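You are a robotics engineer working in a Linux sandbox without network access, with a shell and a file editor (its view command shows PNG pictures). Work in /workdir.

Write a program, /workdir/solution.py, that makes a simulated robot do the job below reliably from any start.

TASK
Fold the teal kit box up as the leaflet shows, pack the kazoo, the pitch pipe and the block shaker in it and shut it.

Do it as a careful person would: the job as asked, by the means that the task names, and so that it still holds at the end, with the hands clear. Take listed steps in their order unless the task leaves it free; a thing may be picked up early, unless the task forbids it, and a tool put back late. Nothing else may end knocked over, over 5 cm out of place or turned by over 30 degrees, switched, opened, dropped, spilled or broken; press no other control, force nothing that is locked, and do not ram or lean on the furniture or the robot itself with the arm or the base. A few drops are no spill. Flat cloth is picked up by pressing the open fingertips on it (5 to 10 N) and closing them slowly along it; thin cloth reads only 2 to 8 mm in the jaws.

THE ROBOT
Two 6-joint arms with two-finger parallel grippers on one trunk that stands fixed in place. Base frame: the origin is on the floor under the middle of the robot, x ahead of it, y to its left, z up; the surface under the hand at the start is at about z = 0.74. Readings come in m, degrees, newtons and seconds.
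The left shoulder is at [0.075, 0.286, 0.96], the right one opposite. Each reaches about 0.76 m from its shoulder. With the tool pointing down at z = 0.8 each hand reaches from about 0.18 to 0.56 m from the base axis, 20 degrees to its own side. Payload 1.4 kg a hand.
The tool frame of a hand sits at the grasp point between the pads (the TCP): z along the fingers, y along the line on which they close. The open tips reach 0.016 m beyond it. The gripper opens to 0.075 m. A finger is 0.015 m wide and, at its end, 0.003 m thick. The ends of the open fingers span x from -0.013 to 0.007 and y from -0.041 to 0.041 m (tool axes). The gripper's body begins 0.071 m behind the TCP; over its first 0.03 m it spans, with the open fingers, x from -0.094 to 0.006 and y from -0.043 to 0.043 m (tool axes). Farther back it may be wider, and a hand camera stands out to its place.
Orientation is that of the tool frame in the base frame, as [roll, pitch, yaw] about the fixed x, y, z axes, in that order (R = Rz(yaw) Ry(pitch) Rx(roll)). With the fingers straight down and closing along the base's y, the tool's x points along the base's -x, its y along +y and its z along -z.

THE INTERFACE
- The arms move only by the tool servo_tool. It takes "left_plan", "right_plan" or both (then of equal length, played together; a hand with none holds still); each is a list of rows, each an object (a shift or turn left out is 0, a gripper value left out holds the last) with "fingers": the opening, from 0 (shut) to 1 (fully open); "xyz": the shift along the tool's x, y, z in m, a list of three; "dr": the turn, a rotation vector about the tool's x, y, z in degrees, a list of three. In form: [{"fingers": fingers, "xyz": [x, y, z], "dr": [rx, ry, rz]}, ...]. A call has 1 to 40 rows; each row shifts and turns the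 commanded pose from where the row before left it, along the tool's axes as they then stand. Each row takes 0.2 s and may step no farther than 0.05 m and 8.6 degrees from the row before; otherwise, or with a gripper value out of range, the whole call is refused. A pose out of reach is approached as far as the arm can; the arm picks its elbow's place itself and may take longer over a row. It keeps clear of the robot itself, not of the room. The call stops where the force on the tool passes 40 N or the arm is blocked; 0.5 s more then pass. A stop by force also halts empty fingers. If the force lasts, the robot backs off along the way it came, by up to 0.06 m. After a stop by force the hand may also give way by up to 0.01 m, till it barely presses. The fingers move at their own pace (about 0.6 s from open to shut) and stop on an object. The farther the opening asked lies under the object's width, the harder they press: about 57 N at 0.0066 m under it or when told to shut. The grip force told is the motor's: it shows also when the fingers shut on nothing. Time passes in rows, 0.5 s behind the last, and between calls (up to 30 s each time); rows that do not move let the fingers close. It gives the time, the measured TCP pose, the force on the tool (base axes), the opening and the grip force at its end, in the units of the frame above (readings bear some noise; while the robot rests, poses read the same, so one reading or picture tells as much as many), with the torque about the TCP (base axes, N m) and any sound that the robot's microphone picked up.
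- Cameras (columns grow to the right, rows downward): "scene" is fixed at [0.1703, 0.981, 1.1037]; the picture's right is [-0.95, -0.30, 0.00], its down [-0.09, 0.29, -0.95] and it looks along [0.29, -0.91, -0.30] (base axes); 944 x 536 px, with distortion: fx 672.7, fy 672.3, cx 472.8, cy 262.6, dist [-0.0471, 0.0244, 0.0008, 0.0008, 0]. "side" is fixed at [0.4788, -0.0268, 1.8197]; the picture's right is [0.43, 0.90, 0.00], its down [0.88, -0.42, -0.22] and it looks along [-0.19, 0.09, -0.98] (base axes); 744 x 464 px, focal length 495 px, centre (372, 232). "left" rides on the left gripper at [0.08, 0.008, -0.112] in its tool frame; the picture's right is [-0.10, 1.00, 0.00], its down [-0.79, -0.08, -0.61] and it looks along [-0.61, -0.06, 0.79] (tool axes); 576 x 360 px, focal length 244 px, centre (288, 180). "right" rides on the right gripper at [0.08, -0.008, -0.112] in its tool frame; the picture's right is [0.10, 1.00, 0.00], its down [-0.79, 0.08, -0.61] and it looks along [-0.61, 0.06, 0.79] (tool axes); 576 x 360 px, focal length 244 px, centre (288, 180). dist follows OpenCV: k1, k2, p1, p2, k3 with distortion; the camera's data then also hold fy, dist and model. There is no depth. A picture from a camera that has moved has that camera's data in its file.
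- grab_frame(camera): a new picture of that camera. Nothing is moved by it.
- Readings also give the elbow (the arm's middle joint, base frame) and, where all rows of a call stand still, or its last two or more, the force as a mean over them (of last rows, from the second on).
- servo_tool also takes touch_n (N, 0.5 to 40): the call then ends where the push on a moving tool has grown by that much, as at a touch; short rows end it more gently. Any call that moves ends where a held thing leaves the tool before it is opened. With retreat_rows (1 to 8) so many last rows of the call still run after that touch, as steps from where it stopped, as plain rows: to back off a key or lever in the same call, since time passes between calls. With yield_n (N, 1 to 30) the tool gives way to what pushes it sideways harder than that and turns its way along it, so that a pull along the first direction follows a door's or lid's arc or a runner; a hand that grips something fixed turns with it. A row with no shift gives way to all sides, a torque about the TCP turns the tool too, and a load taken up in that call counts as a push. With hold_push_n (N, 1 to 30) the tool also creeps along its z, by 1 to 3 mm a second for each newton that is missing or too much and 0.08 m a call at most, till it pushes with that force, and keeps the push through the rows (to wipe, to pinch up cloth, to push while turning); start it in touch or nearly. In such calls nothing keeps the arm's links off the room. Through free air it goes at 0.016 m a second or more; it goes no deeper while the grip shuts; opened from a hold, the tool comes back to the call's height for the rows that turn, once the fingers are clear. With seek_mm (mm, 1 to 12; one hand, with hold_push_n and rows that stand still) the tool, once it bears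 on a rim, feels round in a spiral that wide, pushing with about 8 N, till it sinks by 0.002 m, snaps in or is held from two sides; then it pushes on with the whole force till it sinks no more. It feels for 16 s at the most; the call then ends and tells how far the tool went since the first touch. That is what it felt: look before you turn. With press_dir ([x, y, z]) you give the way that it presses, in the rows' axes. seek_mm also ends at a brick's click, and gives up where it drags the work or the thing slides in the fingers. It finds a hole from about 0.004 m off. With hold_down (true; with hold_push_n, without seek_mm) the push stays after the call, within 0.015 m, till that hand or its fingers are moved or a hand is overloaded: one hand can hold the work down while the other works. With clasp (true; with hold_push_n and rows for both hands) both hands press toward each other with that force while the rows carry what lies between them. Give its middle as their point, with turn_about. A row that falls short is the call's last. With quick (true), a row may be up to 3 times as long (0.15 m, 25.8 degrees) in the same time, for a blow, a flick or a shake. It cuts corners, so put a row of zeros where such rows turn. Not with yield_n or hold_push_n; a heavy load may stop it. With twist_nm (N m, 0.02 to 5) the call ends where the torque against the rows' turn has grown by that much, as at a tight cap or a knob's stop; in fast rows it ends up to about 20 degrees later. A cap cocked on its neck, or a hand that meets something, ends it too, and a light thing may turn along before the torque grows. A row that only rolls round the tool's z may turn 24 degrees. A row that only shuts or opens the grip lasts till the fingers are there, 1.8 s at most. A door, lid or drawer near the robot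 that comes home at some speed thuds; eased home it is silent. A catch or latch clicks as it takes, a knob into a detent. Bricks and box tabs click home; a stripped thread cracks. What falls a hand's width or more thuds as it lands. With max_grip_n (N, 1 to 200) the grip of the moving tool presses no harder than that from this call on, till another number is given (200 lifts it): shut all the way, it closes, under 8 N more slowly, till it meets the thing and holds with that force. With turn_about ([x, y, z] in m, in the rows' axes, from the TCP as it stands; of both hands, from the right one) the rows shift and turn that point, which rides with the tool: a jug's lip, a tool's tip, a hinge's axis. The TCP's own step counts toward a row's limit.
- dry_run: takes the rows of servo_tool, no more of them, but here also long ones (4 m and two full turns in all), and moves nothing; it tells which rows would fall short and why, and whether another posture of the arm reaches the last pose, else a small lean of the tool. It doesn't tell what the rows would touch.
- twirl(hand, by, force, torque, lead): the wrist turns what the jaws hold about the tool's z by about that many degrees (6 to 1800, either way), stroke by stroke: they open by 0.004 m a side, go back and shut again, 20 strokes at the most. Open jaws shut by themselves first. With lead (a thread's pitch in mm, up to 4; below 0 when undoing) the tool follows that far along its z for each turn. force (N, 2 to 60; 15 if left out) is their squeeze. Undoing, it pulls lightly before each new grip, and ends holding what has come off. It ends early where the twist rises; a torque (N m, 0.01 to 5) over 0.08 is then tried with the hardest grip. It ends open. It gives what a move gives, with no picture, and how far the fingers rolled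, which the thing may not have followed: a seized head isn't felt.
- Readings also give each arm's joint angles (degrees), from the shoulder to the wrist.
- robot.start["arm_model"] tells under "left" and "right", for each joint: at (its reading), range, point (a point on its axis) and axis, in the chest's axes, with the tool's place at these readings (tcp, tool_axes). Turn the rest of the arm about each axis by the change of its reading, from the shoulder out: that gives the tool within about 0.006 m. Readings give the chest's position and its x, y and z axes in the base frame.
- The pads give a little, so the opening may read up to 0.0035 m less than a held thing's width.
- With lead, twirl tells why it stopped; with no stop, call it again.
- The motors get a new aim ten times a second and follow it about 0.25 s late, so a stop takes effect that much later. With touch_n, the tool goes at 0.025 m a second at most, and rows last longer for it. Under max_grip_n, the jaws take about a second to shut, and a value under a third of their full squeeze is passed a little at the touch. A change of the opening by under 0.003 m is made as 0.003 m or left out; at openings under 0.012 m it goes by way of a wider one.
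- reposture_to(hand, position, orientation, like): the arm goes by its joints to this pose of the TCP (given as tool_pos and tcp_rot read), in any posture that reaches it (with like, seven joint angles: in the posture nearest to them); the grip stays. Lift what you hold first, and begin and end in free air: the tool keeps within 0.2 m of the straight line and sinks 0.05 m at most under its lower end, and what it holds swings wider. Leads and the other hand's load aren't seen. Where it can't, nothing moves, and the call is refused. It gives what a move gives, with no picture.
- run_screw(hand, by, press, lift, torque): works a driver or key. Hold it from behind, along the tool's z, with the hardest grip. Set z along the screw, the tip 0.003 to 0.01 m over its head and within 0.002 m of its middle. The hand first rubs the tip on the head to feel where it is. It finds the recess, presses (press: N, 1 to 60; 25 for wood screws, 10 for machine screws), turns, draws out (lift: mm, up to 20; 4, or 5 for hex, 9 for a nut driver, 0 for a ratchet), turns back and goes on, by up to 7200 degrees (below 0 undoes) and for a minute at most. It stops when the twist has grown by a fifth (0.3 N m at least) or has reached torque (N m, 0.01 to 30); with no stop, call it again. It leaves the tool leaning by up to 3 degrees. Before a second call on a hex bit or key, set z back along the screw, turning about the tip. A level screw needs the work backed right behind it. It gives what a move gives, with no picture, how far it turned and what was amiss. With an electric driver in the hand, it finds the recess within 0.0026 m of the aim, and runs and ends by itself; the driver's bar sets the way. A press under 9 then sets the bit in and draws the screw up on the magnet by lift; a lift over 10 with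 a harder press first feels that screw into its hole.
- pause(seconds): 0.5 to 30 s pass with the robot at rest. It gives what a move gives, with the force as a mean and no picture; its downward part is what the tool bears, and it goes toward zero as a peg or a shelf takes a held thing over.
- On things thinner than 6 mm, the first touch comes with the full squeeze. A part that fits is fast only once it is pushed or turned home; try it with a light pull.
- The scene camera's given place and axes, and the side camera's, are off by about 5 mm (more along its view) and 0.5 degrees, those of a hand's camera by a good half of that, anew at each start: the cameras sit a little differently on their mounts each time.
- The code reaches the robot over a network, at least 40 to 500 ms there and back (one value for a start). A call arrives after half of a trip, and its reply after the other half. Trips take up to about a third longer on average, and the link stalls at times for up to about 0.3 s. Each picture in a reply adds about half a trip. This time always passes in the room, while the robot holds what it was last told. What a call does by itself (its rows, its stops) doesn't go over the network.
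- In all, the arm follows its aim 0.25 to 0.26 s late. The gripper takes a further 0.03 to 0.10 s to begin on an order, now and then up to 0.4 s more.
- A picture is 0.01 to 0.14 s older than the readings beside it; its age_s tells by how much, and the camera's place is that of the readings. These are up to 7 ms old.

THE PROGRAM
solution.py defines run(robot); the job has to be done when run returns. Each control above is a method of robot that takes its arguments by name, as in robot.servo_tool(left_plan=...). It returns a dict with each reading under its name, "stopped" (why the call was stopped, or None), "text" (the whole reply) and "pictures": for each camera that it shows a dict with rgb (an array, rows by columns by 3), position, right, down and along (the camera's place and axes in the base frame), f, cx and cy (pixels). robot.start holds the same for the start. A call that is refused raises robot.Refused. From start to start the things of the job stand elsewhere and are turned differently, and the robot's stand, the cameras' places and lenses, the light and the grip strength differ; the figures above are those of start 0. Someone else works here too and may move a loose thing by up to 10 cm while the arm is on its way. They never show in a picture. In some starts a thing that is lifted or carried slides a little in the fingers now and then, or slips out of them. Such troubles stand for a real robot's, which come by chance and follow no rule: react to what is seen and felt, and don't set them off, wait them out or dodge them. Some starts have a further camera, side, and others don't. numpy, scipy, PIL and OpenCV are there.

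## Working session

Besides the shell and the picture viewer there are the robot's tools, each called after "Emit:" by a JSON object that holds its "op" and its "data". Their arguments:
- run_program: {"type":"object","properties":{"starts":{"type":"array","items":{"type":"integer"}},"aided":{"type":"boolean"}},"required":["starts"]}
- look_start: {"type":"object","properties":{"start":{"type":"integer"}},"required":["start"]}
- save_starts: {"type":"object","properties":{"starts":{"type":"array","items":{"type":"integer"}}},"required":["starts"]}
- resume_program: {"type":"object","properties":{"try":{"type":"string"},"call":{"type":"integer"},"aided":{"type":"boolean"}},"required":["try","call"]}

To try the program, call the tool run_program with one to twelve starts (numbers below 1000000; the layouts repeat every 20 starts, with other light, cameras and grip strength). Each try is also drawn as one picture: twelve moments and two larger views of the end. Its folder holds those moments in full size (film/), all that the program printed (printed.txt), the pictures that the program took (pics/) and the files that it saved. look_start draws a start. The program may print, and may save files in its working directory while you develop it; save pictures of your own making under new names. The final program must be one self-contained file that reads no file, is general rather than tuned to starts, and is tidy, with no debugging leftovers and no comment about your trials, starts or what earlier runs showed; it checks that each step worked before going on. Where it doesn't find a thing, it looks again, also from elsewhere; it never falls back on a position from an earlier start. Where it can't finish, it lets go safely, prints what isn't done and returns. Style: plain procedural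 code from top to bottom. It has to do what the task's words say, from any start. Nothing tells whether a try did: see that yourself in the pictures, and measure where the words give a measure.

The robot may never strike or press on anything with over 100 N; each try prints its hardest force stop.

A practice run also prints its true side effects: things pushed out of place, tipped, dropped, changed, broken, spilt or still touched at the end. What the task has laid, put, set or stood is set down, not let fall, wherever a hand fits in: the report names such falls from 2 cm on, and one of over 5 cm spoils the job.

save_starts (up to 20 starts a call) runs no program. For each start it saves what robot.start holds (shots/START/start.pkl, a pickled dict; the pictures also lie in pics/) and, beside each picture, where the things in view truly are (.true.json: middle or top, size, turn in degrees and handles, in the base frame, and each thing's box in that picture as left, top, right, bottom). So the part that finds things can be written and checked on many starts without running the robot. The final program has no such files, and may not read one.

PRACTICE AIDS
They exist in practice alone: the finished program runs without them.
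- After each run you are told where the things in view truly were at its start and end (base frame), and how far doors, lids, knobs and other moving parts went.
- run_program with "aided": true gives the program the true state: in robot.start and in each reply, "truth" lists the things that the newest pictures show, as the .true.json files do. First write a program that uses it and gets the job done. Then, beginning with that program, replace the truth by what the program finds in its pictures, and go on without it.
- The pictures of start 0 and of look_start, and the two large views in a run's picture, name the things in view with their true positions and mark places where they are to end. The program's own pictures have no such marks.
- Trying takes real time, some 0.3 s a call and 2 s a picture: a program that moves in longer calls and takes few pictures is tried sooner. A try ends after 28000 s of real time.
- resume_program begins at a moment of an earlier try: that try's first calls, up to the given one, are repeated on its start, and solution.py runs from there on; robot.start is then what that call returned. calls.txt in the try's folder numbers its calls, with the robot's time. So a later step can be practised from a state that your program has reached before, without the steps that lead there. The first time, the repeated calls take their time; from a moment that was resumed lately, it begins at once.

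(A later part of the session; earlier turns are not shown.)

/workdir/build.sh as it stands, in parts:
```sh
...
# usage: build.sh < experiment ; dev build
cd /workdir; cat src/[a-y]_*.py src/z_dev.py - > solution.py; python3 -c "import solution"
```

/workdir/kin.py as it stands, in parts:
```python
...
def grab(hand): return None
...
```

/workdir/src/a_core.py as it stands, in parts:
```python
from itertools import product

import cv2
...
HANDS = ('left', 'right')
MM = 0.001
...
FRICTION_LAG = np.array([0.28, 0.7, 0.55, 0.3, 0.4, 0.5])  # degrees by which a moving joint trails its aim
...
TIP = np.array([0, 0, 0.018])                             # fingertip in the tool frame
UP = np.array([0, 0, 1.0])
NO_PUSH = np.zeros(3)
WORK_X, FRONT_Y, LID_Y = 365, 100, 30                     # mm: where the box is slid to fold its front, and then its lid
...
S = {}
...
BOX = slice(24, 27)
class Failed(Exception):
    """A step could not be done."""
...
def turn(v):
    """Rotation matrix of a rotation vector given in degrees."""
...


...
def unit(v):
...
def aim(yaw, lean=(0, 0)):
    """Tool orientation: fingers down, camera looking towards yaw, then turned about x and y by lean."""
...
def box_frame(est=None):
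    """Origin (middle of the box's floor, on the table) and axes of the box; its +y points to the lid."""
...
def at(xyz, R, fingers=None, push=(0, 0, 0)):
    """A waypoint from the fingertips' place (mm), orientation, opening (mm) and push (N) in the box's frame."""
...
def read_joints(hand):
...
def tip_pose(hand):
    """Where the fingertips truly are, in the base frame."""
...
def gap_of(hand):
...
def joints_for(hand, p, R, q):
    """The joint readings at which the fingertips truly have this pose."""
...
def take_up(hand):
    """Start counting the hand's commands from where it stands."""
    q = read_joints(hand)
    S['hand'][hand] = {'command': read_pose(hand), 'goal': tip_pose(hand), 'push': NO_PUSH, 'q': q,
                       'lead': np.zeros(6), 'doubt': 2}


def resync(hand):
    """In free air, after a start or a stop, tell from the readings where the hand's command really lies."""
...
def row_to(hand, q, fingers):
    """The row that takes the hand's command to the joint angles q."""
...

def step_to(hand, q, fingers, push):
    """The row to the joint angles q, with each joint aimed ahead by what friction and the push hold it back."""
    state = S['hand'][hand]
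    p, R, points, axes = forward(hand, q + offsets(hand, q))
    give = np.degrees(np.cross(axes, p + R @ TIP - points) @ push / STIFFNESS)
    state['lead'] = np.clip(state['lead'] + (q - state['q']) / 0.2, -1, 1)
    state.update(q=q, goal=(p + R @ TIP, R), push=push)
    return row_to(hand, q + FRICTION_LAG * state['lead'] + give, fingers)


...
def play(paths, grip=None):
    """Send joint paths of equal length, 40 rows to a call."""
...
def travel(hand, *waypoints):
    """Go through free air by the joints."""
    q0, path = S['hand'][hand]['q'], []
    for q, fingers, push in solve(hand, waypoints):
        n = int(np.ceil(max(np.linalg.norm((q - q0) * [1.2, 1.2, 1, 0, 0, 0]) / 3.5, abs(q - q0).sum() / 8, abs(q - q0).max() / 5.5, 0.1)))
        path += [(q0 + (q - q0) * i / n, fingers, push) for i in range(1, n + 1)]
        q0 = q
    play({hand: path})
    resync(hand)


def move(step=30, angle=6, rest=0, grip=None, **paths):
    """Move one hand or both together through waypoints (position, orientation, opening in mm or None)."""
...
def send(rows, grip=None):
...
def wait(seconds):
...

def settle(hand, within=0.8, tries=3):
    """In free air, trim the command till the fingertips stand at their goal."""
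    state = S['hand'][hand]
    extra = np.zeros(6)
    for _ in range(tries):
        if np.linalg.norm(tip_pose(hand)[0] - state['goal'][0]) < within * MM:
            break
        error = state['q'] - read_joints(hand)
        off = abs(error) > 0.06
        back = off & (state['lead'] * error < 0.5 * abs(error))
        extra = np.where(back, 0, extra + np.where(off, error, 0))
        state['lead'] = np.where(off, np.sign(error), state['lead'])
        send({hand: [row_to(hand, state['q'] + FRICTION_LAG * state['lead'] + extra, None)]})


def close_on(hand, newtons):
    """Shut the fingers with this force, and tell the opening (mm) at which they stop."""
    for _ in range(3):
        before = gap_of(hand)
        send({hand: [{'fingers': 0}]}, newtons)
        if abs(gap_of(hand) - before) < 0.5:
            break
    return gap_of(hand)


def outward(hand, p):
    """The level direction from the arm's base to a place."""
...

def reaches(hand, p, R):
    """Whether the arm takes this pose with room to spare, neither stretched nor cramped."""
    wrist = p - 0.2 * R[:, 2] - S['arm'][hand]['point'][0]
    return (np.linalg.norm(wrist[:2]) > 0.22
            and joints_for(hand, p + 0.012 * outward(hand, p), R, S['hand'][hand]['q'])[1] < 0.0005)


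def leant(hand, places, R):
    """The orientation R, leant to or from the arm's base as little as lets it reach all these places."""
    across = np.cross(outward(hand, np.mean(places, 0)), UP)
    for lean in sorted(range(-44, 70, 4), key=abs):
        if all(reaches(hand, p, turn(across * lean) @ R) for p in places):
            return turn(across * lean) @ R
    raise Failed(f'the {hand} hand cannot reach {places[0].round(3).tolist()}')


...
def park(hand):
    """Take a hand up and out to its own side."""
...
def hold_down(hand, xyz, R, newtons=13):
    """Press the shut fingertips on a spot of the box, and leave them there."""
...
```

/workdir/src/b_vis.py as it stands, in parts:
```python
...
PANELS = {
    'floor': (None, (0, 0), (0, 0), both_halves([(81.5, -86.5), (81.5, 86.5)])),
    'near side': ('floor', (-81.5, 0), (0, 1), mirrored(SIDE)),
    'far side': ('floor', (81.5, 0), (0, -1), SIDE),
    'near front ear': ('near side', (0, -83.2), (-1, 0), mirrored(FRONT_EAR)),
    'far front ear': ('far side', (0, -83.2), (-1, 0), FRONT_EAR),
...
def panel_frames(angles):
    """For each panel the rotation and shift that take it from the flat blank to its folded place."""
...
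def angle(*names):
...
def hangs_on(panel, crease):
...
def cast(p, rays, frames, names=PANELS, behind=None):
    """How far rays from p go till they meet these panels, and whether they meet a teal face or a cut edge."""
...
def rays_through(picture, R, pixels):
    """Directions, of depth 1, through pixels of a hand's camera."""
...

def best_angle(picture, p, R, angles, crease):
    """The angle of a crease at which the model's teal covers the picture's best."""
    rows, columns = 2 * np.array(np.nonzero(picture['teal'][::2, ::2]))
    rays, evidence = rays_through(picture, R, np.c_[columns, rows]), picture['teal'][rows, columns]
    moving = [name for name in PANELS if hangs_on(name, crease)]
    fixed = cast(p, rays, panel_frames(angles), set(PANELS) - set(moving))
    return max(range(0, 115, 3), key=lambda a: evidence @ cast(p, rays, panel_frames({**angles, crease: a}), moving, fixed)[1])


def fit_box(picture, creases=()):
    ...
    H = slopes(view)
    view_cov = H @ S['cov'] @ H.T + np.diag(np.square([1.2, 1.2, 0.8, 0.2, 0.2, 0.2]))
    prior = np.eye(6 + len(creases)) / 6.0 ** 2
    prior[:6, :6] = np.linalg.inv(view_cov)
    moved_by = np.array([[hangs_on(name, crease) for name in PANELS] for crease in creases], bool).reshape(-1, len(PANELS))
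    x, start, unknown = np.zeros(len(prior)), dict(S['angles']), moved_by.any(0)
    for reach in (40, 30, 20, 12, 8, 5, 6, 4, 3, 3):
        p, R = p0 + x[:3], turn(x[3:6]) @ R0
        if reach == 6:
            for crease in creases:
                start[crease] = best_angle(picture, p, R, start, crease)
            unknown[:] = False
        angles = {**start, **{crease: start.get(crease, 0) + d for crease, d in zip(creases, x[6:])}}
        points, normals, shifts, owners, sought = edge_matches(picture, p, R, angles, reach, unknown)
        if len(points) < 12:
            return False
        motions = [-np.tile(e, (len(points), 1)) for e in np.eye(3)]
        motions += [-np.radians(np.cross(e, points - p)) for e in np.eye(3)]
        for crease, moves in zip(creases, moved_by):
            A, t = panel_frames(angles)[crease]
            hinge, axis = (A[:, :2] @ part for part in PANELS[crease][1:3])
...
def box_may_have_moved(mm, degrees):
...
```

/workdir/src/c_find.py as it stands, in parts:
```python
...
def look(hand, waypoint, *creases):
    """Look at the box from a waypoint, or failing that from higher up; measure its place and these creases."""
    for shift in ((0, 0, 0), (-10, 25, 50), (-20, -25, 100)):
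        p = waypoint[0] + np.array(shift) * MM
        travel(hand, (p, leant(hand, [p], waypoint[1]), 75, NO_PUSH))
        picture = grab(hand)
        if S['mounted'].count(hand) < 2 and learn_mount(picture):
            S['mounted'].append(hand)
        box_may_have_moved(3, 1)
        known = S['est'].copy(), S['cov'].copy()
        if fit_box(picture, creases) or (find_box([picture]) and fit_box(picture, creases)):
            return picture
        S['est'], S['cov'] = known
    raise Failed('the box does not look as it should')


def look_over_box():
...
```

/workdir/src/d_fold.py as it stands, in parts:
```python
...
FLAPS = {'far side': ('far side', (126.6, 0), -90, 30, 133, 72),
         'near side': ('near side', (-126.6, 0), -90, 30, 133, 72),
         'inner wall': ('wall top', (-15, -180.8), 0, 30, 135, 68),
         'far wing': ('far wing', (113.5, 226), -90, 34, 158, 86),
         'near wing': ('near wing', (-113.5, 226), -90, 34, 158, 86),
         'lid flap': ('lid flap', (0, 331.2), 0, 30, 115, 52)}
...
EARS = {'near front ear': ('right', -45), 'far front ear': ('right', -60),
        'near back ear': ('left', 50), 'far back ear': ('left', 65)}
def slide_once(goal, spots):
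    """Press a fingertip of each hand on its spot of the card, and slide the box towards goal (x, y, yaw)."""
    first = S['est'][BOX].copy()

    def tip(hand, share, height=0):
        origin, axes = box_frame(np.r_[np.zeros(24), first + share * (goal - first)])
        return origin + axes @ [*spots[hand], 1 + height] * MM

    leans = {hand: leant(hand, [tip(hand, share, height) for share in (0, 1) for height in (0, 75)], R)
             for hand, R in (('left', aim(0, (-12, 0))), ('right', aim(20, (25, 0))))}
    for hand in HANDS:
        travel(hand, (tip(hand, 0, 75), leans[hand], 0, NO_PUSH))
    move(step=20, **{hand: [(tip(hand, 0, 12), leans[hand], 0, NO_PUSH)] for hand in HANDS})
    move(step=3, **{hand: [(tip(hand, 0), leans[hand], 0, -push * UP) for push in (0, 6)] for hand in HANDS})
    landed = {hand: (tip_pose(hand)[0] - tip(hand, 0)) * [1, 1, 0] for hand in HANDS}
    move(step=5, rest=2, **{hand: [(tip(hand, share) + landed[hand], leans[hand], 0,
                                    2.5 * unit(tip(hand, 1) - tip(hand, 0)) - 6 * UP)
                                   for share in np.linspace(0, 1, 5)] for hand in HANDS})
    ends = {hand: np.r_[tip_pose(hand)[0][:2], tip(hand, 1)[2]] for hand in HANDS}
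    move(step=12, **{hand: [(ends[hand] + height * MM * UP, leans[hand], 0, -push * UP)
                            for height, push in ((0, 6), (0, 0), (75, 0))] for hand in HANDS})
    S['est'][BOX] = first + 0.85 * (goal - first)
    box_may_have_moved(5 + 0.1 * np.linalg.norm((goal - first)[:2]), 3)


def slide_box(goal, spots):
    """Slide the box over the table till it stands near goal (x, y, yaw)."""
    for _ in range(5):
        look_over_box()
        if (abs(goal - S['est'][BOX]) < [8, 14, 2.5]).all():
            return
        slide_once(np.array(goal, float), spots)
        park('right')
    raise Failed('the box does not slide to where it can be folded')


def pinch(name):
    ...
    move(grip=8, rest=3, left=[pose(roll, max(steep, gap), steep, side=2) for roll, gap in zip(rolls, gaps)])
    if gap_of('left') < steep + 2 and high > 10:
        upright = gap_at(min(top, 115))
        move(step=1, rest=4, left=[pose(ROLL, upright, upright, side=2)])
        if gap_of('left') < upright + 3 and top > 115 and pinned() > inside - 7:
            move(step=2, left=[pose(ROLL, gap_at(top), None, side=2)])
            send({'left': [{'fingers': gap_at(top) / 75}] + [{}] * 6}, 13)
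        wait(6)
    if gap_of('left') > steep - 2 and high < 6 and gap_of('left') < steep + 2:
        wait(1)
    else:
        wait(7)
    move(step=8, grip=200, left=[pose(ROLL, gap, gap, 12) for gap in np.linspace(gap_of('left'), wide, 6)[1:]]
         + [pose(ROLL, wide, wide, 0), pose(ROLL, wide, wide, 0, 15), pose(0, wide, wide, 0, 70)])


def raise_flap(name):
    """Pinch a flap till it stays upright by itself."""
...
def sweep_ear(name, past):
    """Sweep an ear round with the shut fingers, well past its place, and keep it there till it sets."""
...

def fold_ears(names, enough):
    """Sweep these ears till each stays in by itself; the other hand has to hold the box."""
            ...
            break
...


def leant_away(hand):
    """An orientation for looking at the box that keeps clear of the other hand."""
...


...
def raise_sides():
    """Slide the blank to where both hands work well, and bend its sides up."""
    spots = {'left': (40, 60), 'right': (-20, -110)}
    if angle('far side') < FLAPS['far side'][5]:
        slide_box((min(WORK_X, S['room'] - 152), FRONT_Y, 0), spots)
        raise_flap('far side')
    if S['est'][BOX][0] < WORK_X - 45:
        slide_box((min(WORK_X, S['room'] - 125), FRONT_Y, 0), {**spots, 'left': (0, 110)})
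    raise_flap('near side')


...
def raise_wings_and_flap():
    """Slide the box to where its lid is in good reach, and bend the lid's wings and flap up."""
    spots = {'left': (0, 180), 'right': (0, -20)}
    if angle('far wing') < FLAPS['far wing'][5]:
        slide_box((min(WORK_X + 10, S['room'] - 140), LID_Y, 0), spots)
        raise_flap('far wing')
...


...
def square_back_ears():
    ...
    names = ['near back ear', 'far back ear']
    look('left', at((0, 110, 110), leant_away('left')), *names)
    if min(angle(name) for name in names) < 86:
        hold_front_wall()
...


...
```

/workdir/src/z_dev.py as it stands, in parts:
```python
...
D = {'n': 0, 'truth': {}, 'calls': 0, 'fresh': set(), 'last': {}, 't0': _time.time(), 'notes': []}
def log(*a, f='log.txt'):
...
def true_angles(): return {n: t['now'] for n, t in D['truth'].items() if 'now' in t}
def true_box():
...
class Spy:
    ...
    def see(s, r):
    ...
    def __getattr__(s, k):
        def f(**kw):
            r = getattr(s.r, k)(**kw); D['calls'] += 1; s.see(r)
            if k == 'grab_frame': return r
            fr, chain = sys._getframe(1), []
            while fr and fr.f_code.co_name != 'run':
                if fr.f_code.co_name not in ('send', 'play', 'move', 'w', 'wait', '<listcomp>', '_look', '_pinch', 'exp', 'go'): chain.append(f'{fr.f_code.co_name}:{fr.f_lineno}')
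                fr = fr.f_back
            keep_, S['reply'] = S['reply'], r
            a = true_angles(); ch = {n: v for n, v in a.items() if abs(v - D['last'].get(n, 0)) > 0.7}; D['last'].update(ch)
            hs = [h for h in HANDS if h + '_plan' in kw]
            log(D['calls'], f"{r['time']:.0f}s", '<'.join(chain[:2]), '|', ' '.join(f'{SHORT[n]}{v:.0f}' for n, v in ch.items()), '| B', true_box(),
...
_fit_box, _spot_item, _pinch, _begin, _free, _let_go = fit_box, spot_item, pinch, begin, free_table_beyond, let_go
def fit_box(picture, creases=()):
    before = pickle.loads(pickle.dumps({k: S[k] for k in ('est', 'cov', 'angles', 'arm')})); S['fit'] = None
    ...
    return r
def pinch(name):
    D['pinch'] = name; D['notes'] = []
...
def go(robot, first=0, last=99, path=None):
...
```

```bash
cd /workdir && cp -r src my/src_v6
python3 - <<'E'
import re
def sub(f, a, b, n=1):
    s = open(f).read(); assert s.count(a) >= 1, (f, a); open(f, 'w').write(s.replace(a, b) if n == 0 else s.replace(a, b, n))
A, B, C, Dd, E_ = ['src/' + x for x in ('a_core.py', 'b_vis.py', 'c_find.py', 'd_fold.py', 'e_pack.py')]
sub(A, "from itertools import product\n", "import re\nfrom itertools import product\n")
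sub(A, """                       'lead': np.zeros(6), 'doubt': 2}""", """                       'lead': np.zeros(6), 'trim': np.zeros((2, 6)), 'doubt': 2}""")
sub(A, """    return row_to(hand, q + FRICTION_LAG * state['lead'] + give, fingers)
""", """    return row_to(hand, q + ahead(hand) + give, fingers)
""")
sub(A, """def step_to(hand""", '''def ahead(hand):
    """By how much each joint is aimed ahead for the way that it goes, with the trims for going down and up."""
    lead, trim = S['hand'][hand]['lead'], S['hand'][hand]['trim']
    return FRICTION_LAG * lead + (trim[0] * (1 - lead) + trim[1] * (1 + lead)) / 2


def step_to(hand''')
sub(A, """    play({hand: path})
    resync(hand)
""", """    S['hand'][hand]['trim'] = np.zeros((2, 6))
    play({hand: path})
    resync(hand)
""")
s = open(A).read()
i, j = s.index('def settle('), s.index('def close_on(')
s = s[:i] + '''def settle(hand, within=1.0):
    """In free air, trim the command till the fingertips stand at their goal."""
    state = S['hand'][hand]
    for _ in range(4):
        if np.linalg.norm(tip_pose(hand)[0] - state['goal'][0]) < within * MM:
            break
        error, before = state['q'] - read_joints(hand), ahead(hand)
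        state['trim'] = state['trim'] + 0.9 * error * np.array([state['lead'] < -0.9, state['lead'] > 0.9])
        state['lead'] = np.where(abs(error) > 0.08, np.sign(error), state['lead'])
        send({hand: [row_to(hand, state['q'] + before + share * (ahead(hand) - before), None) for share in (0.3, 0.6, 0.85, 1)]})


''' + s[j:]
i, j = s.index('def reaches('), s.index('def leant(')
s = s[:i] + '''def clears_trunk(hand, p, R):
    """Whether the hand keeps clear of the robot's own body in this pose; near it, the robot is asked."""
    if min((p + R @ corner)[0] for corner in HAND_CORNERS) > 0.24:
        return True
    state = S['hand'][hand]
    command, q = state['command'], joints_for(hand, p - [0.01, 0, 0.004], R, state['q'])[0]
    rows = [row_to(hand, state['q'] + (q - state['q']) * i / 9, 75) for i in range(1, 10)]
    state['command'] = command
    return not re.search(r'short: row [\\d, ]*9', S['robot'].dry_run(**{hand + '_plan': rows})['text'])


def reaches(hand, p, R):
    """Whether the arm takes this pose with room to spare, neither stretched nor cramped."""
    wrist = p - 0.2 * R[:, 2] - S['arm'][hand]['point'][0]
    return (np.linalg.norm(wrist[:2]) > 0.22
            and joints_for(hand, p + 0.012 * outward(hand, p), R, S['hand'][hand]['q'])[1] < 0.0005
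            and clears_trunk(hand, p, R))


''' + s[j:]
s = s.replace("UP = np.array([0, 0, 1.0])\n", "HAND_CORNERS = [np.array(corner) * MM for corner in product((-94, 100), (-50, 50), (-90, -200))]  # from the fingertips\nUP = np.array([0, 0, 1.0])\n")
open(A, 'w').write(s)

s = open(B).read()
i, j = s.index('def best_angle('), s.index('def fit_box(')
s = s[:i] + '''def best_angles(picture, p, R, creases):
    """The angles of these creases at which the model's teal covers the picture's best."""
    rows, columns = 2 * np.array(np.nonzero(picture['teal'][::2, ::2]))
    rays, evidence = rays_through(picture, R, np.c_[columns, rows]), picture['teal'][rows, columns]
    moving = [name for name in PANELS if any(hangs_on(name, crease) for crease in creases)]
    depth, teal = cast(p, rays, panel_frames(S['angles']), set(PANELS) - set(moving))

    def cover(degrees, every):
        frames = panel_frames({**S['angles'], **dict(zip(creases, degrees))})
        return evidence[::every] @ cast(p, rays[::every], frames, moving, (depth[::every], teal[::every]))[1]

    step = 3 * len(creases)
    best = max(product(range(0, 115, step), repeat=len(creases)), key=lambda degrees: cover(degrees, len(creases) ** 2))
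    return dict(zip(creases, max(product(*(a + np.arange(-2, 3) * step / 3 for a in best)), key=lambda degrees: cover(degrees, 1))))


''' + s[j:]
s = s.replace("""        if reach == 6:
            for crease in creases:
                start[crease] = best_angle(picture, p, R, start, crease)
            unknown[:] = False
""", """        if reach == 6 and creases:
            start.update(best_angles(picture, p, R, creases))
            unknown[:] = False
""")
open(B, 'w').write(s)

sub(C, """        travel(hand, (p, leant(hand, [p], waypoint[1]), 75, NO_PUSH))
        picture = grab(hand)
""", """        travel(hand, (p, leant(hand, [p], waypoint[1]), 75, NO_PUSH))
        picture = grab(hand)
""")

s = open(Dd).read()
s = s.replace("""    move(step=5, rest=2, **{hand: [(tip(hand, share) + landed[hand], leans[hand], 0,
                                    2.5 * unit(tip(hand, 1) - tip(hand, 0)) - 6 * UP)
                                   for share in np.linspace(0, 1, 5)] for hand in HANDS})
""", """    ways = {hand: unit(tip(hand, 1) - tip(hand, 0)) for hand in HANDS}
    move(step=5, rest=2, **{hand: [(tip(hand, share) + landed[hand], leans[hand], 0, 3 * ways[hand] - 6 * UP)
                                   for share in np.linspace(0, 1, 5)] for hand in HANDS})
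    for _ in range(3):
        lags = {hand: (tip(hand, 1) + landed[hand] + 0.004 * ways[hand] - tip_pose(hand)[0]) * [1, 1, 0] for hand in HANDS}
        if max(lags[hand] @ ways[hand] for hand in HANDS) < 0.0025:
            break
        move(step=2, rest=1, **{hand: [(S['hand'][hand]['goal'][0] + np.clip(lags[hand], -0.008, 0.008), leans[hand], 0,
                                        S['hand'][hand]['push'])] for hand in HANDS})
""")
s = s.replace("""    S['est'][BOX] = first + 0.85 * (goal - first)
""", """    S['est'][BOX] = first + 0.95 * (goal - first)
""")
i, j = s.index('def slide_box('), s.index('def pinch(')
s = s[:i] + '''def slide_box(goal, left, right):
    """Slide the box till it stands near goal (x, y, yaw), with the hands on the card's middle line at these y."""
    for slack in (1, 1, 1.3, 1.6, 2, 2):
        look_over_box()
        if (abs(goal - S['est'][BOX]) < slack * np.array([7, 18, 3.5])).all():
            return
        x = np.clip(330 - min(goal[0], S['est'][BOX][0]), -20, 45)
        slide_once(np.array(goal, float), {'left': (max(x, 10), left), 'right': (x, right)})
        park('right')
    raise Failed('the box does not slide to where it can be folded')


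''' + s[j:]
s = s.replace("""    spots = {'left': (40, 60), 'right': (-20, -110)}
    if angle('far side') < FLAPS['far side'][5]:
        slide_box((min(WORK_X, S['room'] - 152), FRONT_Y, 0), spots)
        raise_flap('far side')
    if S['est'][BOX][0] < WORK_X - 45:
        slide_box((min(WORK_X, S['room'] - 125), FRONT_Y, 0), {**spots, 'left': (0, 110)})
""", """    if angle('far side') < FLAPS['far side'][5]:
        slide_box((min(WORK_X, S['room'] - 152), FRONT_Y, 0), 70, -110)
        raise_flap('far side')
    if S['est'][BOX][0] < WORK_X - 25:
        slide_box((min(WORK_X - 10, S['room'] - 128), FRONT_Y, 0), 115, -115)
""")
s = s.replace("""    spots = {'left': (0, 180), 'right': (0, -20)}
""", "").replace("LID_Y, 0), spots)", "LID_Y, 0), 180, -20)")
s = s.replace("""    if gap_of('left') > steep - 2 and high < 6 and gap_of('left') < steep + 2:
        wait(1)
    else:
        wait(7)
""", """    wait(7)
""")
s = s.replace("""pose(0, wide, wide, 0, 70)])
""", """pose(0, wide, wide, 0, 70)])
    box_may_have_moved(10, 2)
""")
i, j = s.index('def fold_ears('), s.index('def leant_away(')
s = s[:i] + '''def look_at_ears(names):
    """Measure a pair of ears from the middle line of the box."""
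    if EARS[names[0]][0] == 'left':
        look('left', at((0, 100, 110), aim(-80, (-10, 0))), *names)
    else:
        look('right', at((0, -100, 110), aim(85, (15, 0))), *names)


def fold_ears(names, enough):
    """Sweep these ears till each stays in by itself; the other hand has to hold the box."""
    for past in (156, 162, 168):
        for name in names:
            if angle(name) < enough:
                sweep_ear(name, past)
                S['angles'][name] = 80
        look_at_ears(names)
        if min(angle(name) for name in names) >= enough:
            break
    if min(angle(name) for name in names) < enough - 12:
        raise Failed('an ear does not stay in')


''' + s[j:]
s = s.replace("""    look('left', at((0, 110, 110), leant_away('left')), *names)
""", """    look_at_ears(names)
""")
open(Dd, 'w').write(s)
Z = 'src/z_dev.py'
sub(Z, """            r = getattr(s.r, k)(**kw); D['calls'] += 1; s.see(r)
            if k == 'grab_frame': return r
""", """            r = getattr(s.r, k)(**kw)
            if k == 'dry_run':
                D['dry'] = D.get('dry', 0) + 1; D['calls'] += D.get('drycount', 1)
                if 'short' in r['text']: log('   dry', sys._getframe(3).f_code.co_name, r['text'][:170], f='trace.txt')
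                return r
            D['calls'] += 1; s.see(r)
            if k == 'grab_frame': return r
            if 'out of reach' in r['text'] or r['stopped']: log('   TEXT', ' / '.join(l for l in r['text'].splitlines() if 'reach' in l or 'stop' in l)[:330])
""")
E
cat > exp056.py <<'E'
def trial(land, G0, G, push=20):
    crease, middle, yaw, inside, top, _ = FLAPS['far side']
    axis = np.array([*PANELS[crease][2], 0.0]); inward = np.cross(axis, UP); depth = 45.1
    hinge = np.array([*middle, 2.0]) + depth * inward
    inside, wide = 22, 75
    R = aim(yaw)
    def pose(roll, gap, order, push=push, z=0, side=0):
        Q = turn(axis * roll)
        pin = hinge + inside * inward + z * UP
        return at(pin - Q @ inward * gap / 2, Q @ R, order, side * inward - push * UP)
    A = lambda: true_angles()['far side']
    def rd():
        y = box_frame()[1].T @ tip_pose('left')[1][:, 1]
        return np.degrees(np.arcsin(y[2] * np.sign(-y @ inward)))
    move(step=15, grip=200, left=[pose(land, wide, wide, 0, 21), pose(land, wide, wide, 0, 6)])
    n = D['calls']; settle('left'); n = D['calls'] - n; e = np.linalg.norm(tip_pose('left')[0] - S['hand']['left']['goal'][0]) * 1000
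    move(step=3, left=[pose(land, wide, wide, 0, -1.5), pose(land, wide, wide, 4, -1), pose(land, wide, wide, 15)])
    r0, a0 = rd(), A()
    move(step=2.5, grip=G0, rest=4, left=[pose(land, 67, 43, 16)])
    g1, r1 = gap_of('left'), rd()
    move(grip=G, rest=1, left=[pose(roll, 67, 43, side=2) for roll in np.r_[np.arange(land + 0.8, 4, 0.8), np.arange(4, 10.1, 1.5)]])
    a, g2, r2 = A(), gap_of('left'), rd()
    move(left=[pose(roll, 67, None) for roll in (7, 4, 1, -2)])
    move(step=8, grip=200, left=[pose(-2, 75, 75, 10), pose(-2, 75, 75, 0), pose(-2, 75, 75, 0, 20)])
    log(f'T land{land} G{G0}/{G} settle{n}:{e:.1f} roll {r0:.1f} {r1:.1f} {r2:.1f} g{g1:.0f} {g2:.0f} A {a0:.0f}->{a:.0f}->{A():.0f} box', true_box())
    if A() > 1:
        move(step=6, left=[at((115, 0, 20), R, 0)] * 3 + [at((115, 0, 2), R, 0), at((115, 0, 2), R, 0, (0, 0, -10)), at((115, 0, 2), R, 0), at((115, 0, 20), R, 0)])
    box_may_have_moved(6, 2)
    look('left', at((76, 0, 80), aim(yaw)))
def exp(robot):
    go(robot, 0, 1)
    slide_box((min(WORK_X, S['room'] - 152), FRONT_Y, 0), 70, -110)
    look('left', at((76, 0, 80), aim(-90)))
    for k in range(2):
        for land, G0, G in ((-2, 15, 8), (-4, 15, 8), (-0.5, 15, 8), (-2, 15, 15), (-4, 25, 15), (-2, 30, 25), (-6, 25, 8), (-2, 8, 5)):
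            trial(land, G0, G)
        if k == 0:
            slide_box((min(WORK_X, S['room'] - 152), FRONT_Y, 0), 70, -110)
            hold_down('right', (0, -140, 2), aim(0, (30, 0))); log('T hold')
            look('left', at((76, 0, 80), aim(-90)))
E
./build.sh < exp056.py && python3 kin.py 0 3 2>&1 | tail -3
```

```text
AttributeError: 'Kin' object has no attribute 'dry_run'

3 1 4s x>0.302 
```

```bash
cd /workdir && cat kin.py
```

```text
# kinematic dry run of the whole job on the 20 layouts with perfect sensing
import pickle, sys, glob, json, traceback, numpy as np
exec(''.join(open(f).read() for f in sorted(glob.glob('/workdir/src/[a-y]*.py'))))
def things(k):
    T = {}
    for f in glob.glob(f'/workdir/shots/{k}/pics/*.true.json'):
        d = json.load(open(f))
        for t in (d if isinstance(d, list) else d['things']): T[t['name']] = t
    return T
W = {}
class Kin:
    class Refused(Exception): pass
    def __init__(s, k): s.start = pickle.load(open(f'/workdir/shots/{k}/start.pkl', 'rb')); s.r = dict(s.start, stopped=None, text='', time=0); s.calls = 0
    def pause(s, seconds): s.r['time'] += seconds; s.calls += 1; return s.r
    def servo_tool(s, max_grip_n=None, **plans):
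        s.calls += 1; r = dict(s.r)
        for key, rows in plans.items():
            h = key[:-5]; p = np.array(r[h + '_tool_pos']); R = Rotation.from_euler('xyz', r[h + '_tcp_rot'], degrees=True).as_matrix()
            for row in rows:
                if np.linalg.norm(row.get('xyz', 0)) > 0.05 or np.linalg.norm(row.get('dr', 0)) > 8.6: raise s.Refused(str(row))
                p = p + R @ row.get('xyz', [0, 0, 0]); R = R @ turn(row.get('dr', [0, 0, 0]))
                if 'fingers' in row: r[h + '_finger_gap'] = row['fingers'] * 0.075
            r[h + '_tool_pos'] = p; r[h + '_tcp_rot'] = Rotation.from_matrix(R).as_euler('xyz', degrees=True); r[h + '_joint angles'] = np.insert(S['hand'][h]['q'], 2, 0)
            W['minr'] = min(W.get('minr', 9), p[0])
        r['time'] += 0.2 * len(rows) + 0.9; s.r = r; return r
FRICTION_LAG = FRICTION_LAG * 0; STIFFNESS = STIFFNESS * 100
def grab(hand): return None
def learn_mount(p): return True
def prepared(p, h=None): return p
def find_box(p): return True
def fit_box(p, creases=()):
    S['est'][BOX] = W['box']; S['angles'].update({c: W['a'].get(c, 0) for c in creases}); return True
def free_table_beyond(p):
    o, A = box_frame(); return (o / MM + RIM @ A.T)[:, 0].max() + W['gap']
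def bare_table(p, c, half, step): return np.ones((2 * half // step + 1,) * 2, np.float32)
def spot_item(name, p, centre, half, step):
    v = S['items'].get(name); v = W['items'][name] if v is None else v
    return v if np.abs(v[:2] - centre).max() < half else None
def after(name, fn):
    f = globals()[name]
    def g(*a): r = f(*a); fn(*a); return r
    globals()[name] = g
def bump(c): W['a'][c] = {0: 30, 30: 76 if c != 'lid flap' else 65}.get(W['a'].get(c, 0), 92)
after('pinch', lambda n: bump(FLAPS[n][0]))
after('sweep_ear', lambda n, p: W['a'].update({n: 92 if W['a'].get(n) else 80}))
after('slide_once', lambda g, s: (W.update(box=g.copy()), W['ev'].append(f'slide{g[:2].round()}')))
after('roll_inner_wall', lambda: S.update(clicks=2))
after('tuck_flap_in', lambda: W['a'].update({'back wall': 88, 'lid': 92}))
after('set_aside', lambda n: W['ev'].append(f"aside {n[:4]}{S['items'][n].round()}"))
after('hover_over', lambda n: W.update(w=ITEMS[n][1]))
def close_on(hand, n):
    if n == 25: W['a']['back wall'] = 40
    g = W['w'] if n == 18 else 2.5; send({hand: [{'fingers': g / 75}]}); return g
_tipped = tipped
def tipped(h, w):
    Q = _tipped(h, w); a = turn_of(Q)[1]
    if abs(a) > 1: W['ev'].append(f'tip{a:.0f}')
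    return Q
def print(*a): W['ev'].append(' '.join(map(str, a)))
import builtins
for k in map(int, sys.argv[2:] or range(20)):
    T = things(k); b = T['teal kit box']; W.clear()
    W.update(box=np.array([b['centre'][0] * 1000, b['centre'][1] * 1000, b['yaw']]), a={}, ev=[], gap=float(sys.argv[1]),
             items={n: np.array([T[n]['centre'][0] * 1000, T[n]['centre'][1] * 1000, T[n]['yaw'] % 180]) if n in T else np.array([400, -330., 0]) for n in ITEMS})
    r = Kin(k); _b = begin
    def begin(robot, _b=_b): _b(robot); S['est'][BOX] = W['box']
    try: run(r)
    except Exception: builtins.print(traceback.format_exc()[-700:])
    begin = _b
    builtins.print(k, r.calls, f"{r.r['time']:.0f}s x>{W['minr']:.3f}", '; '.join(W['ev']).replace('The box is folded, packed and shut.', 'OK'))
```

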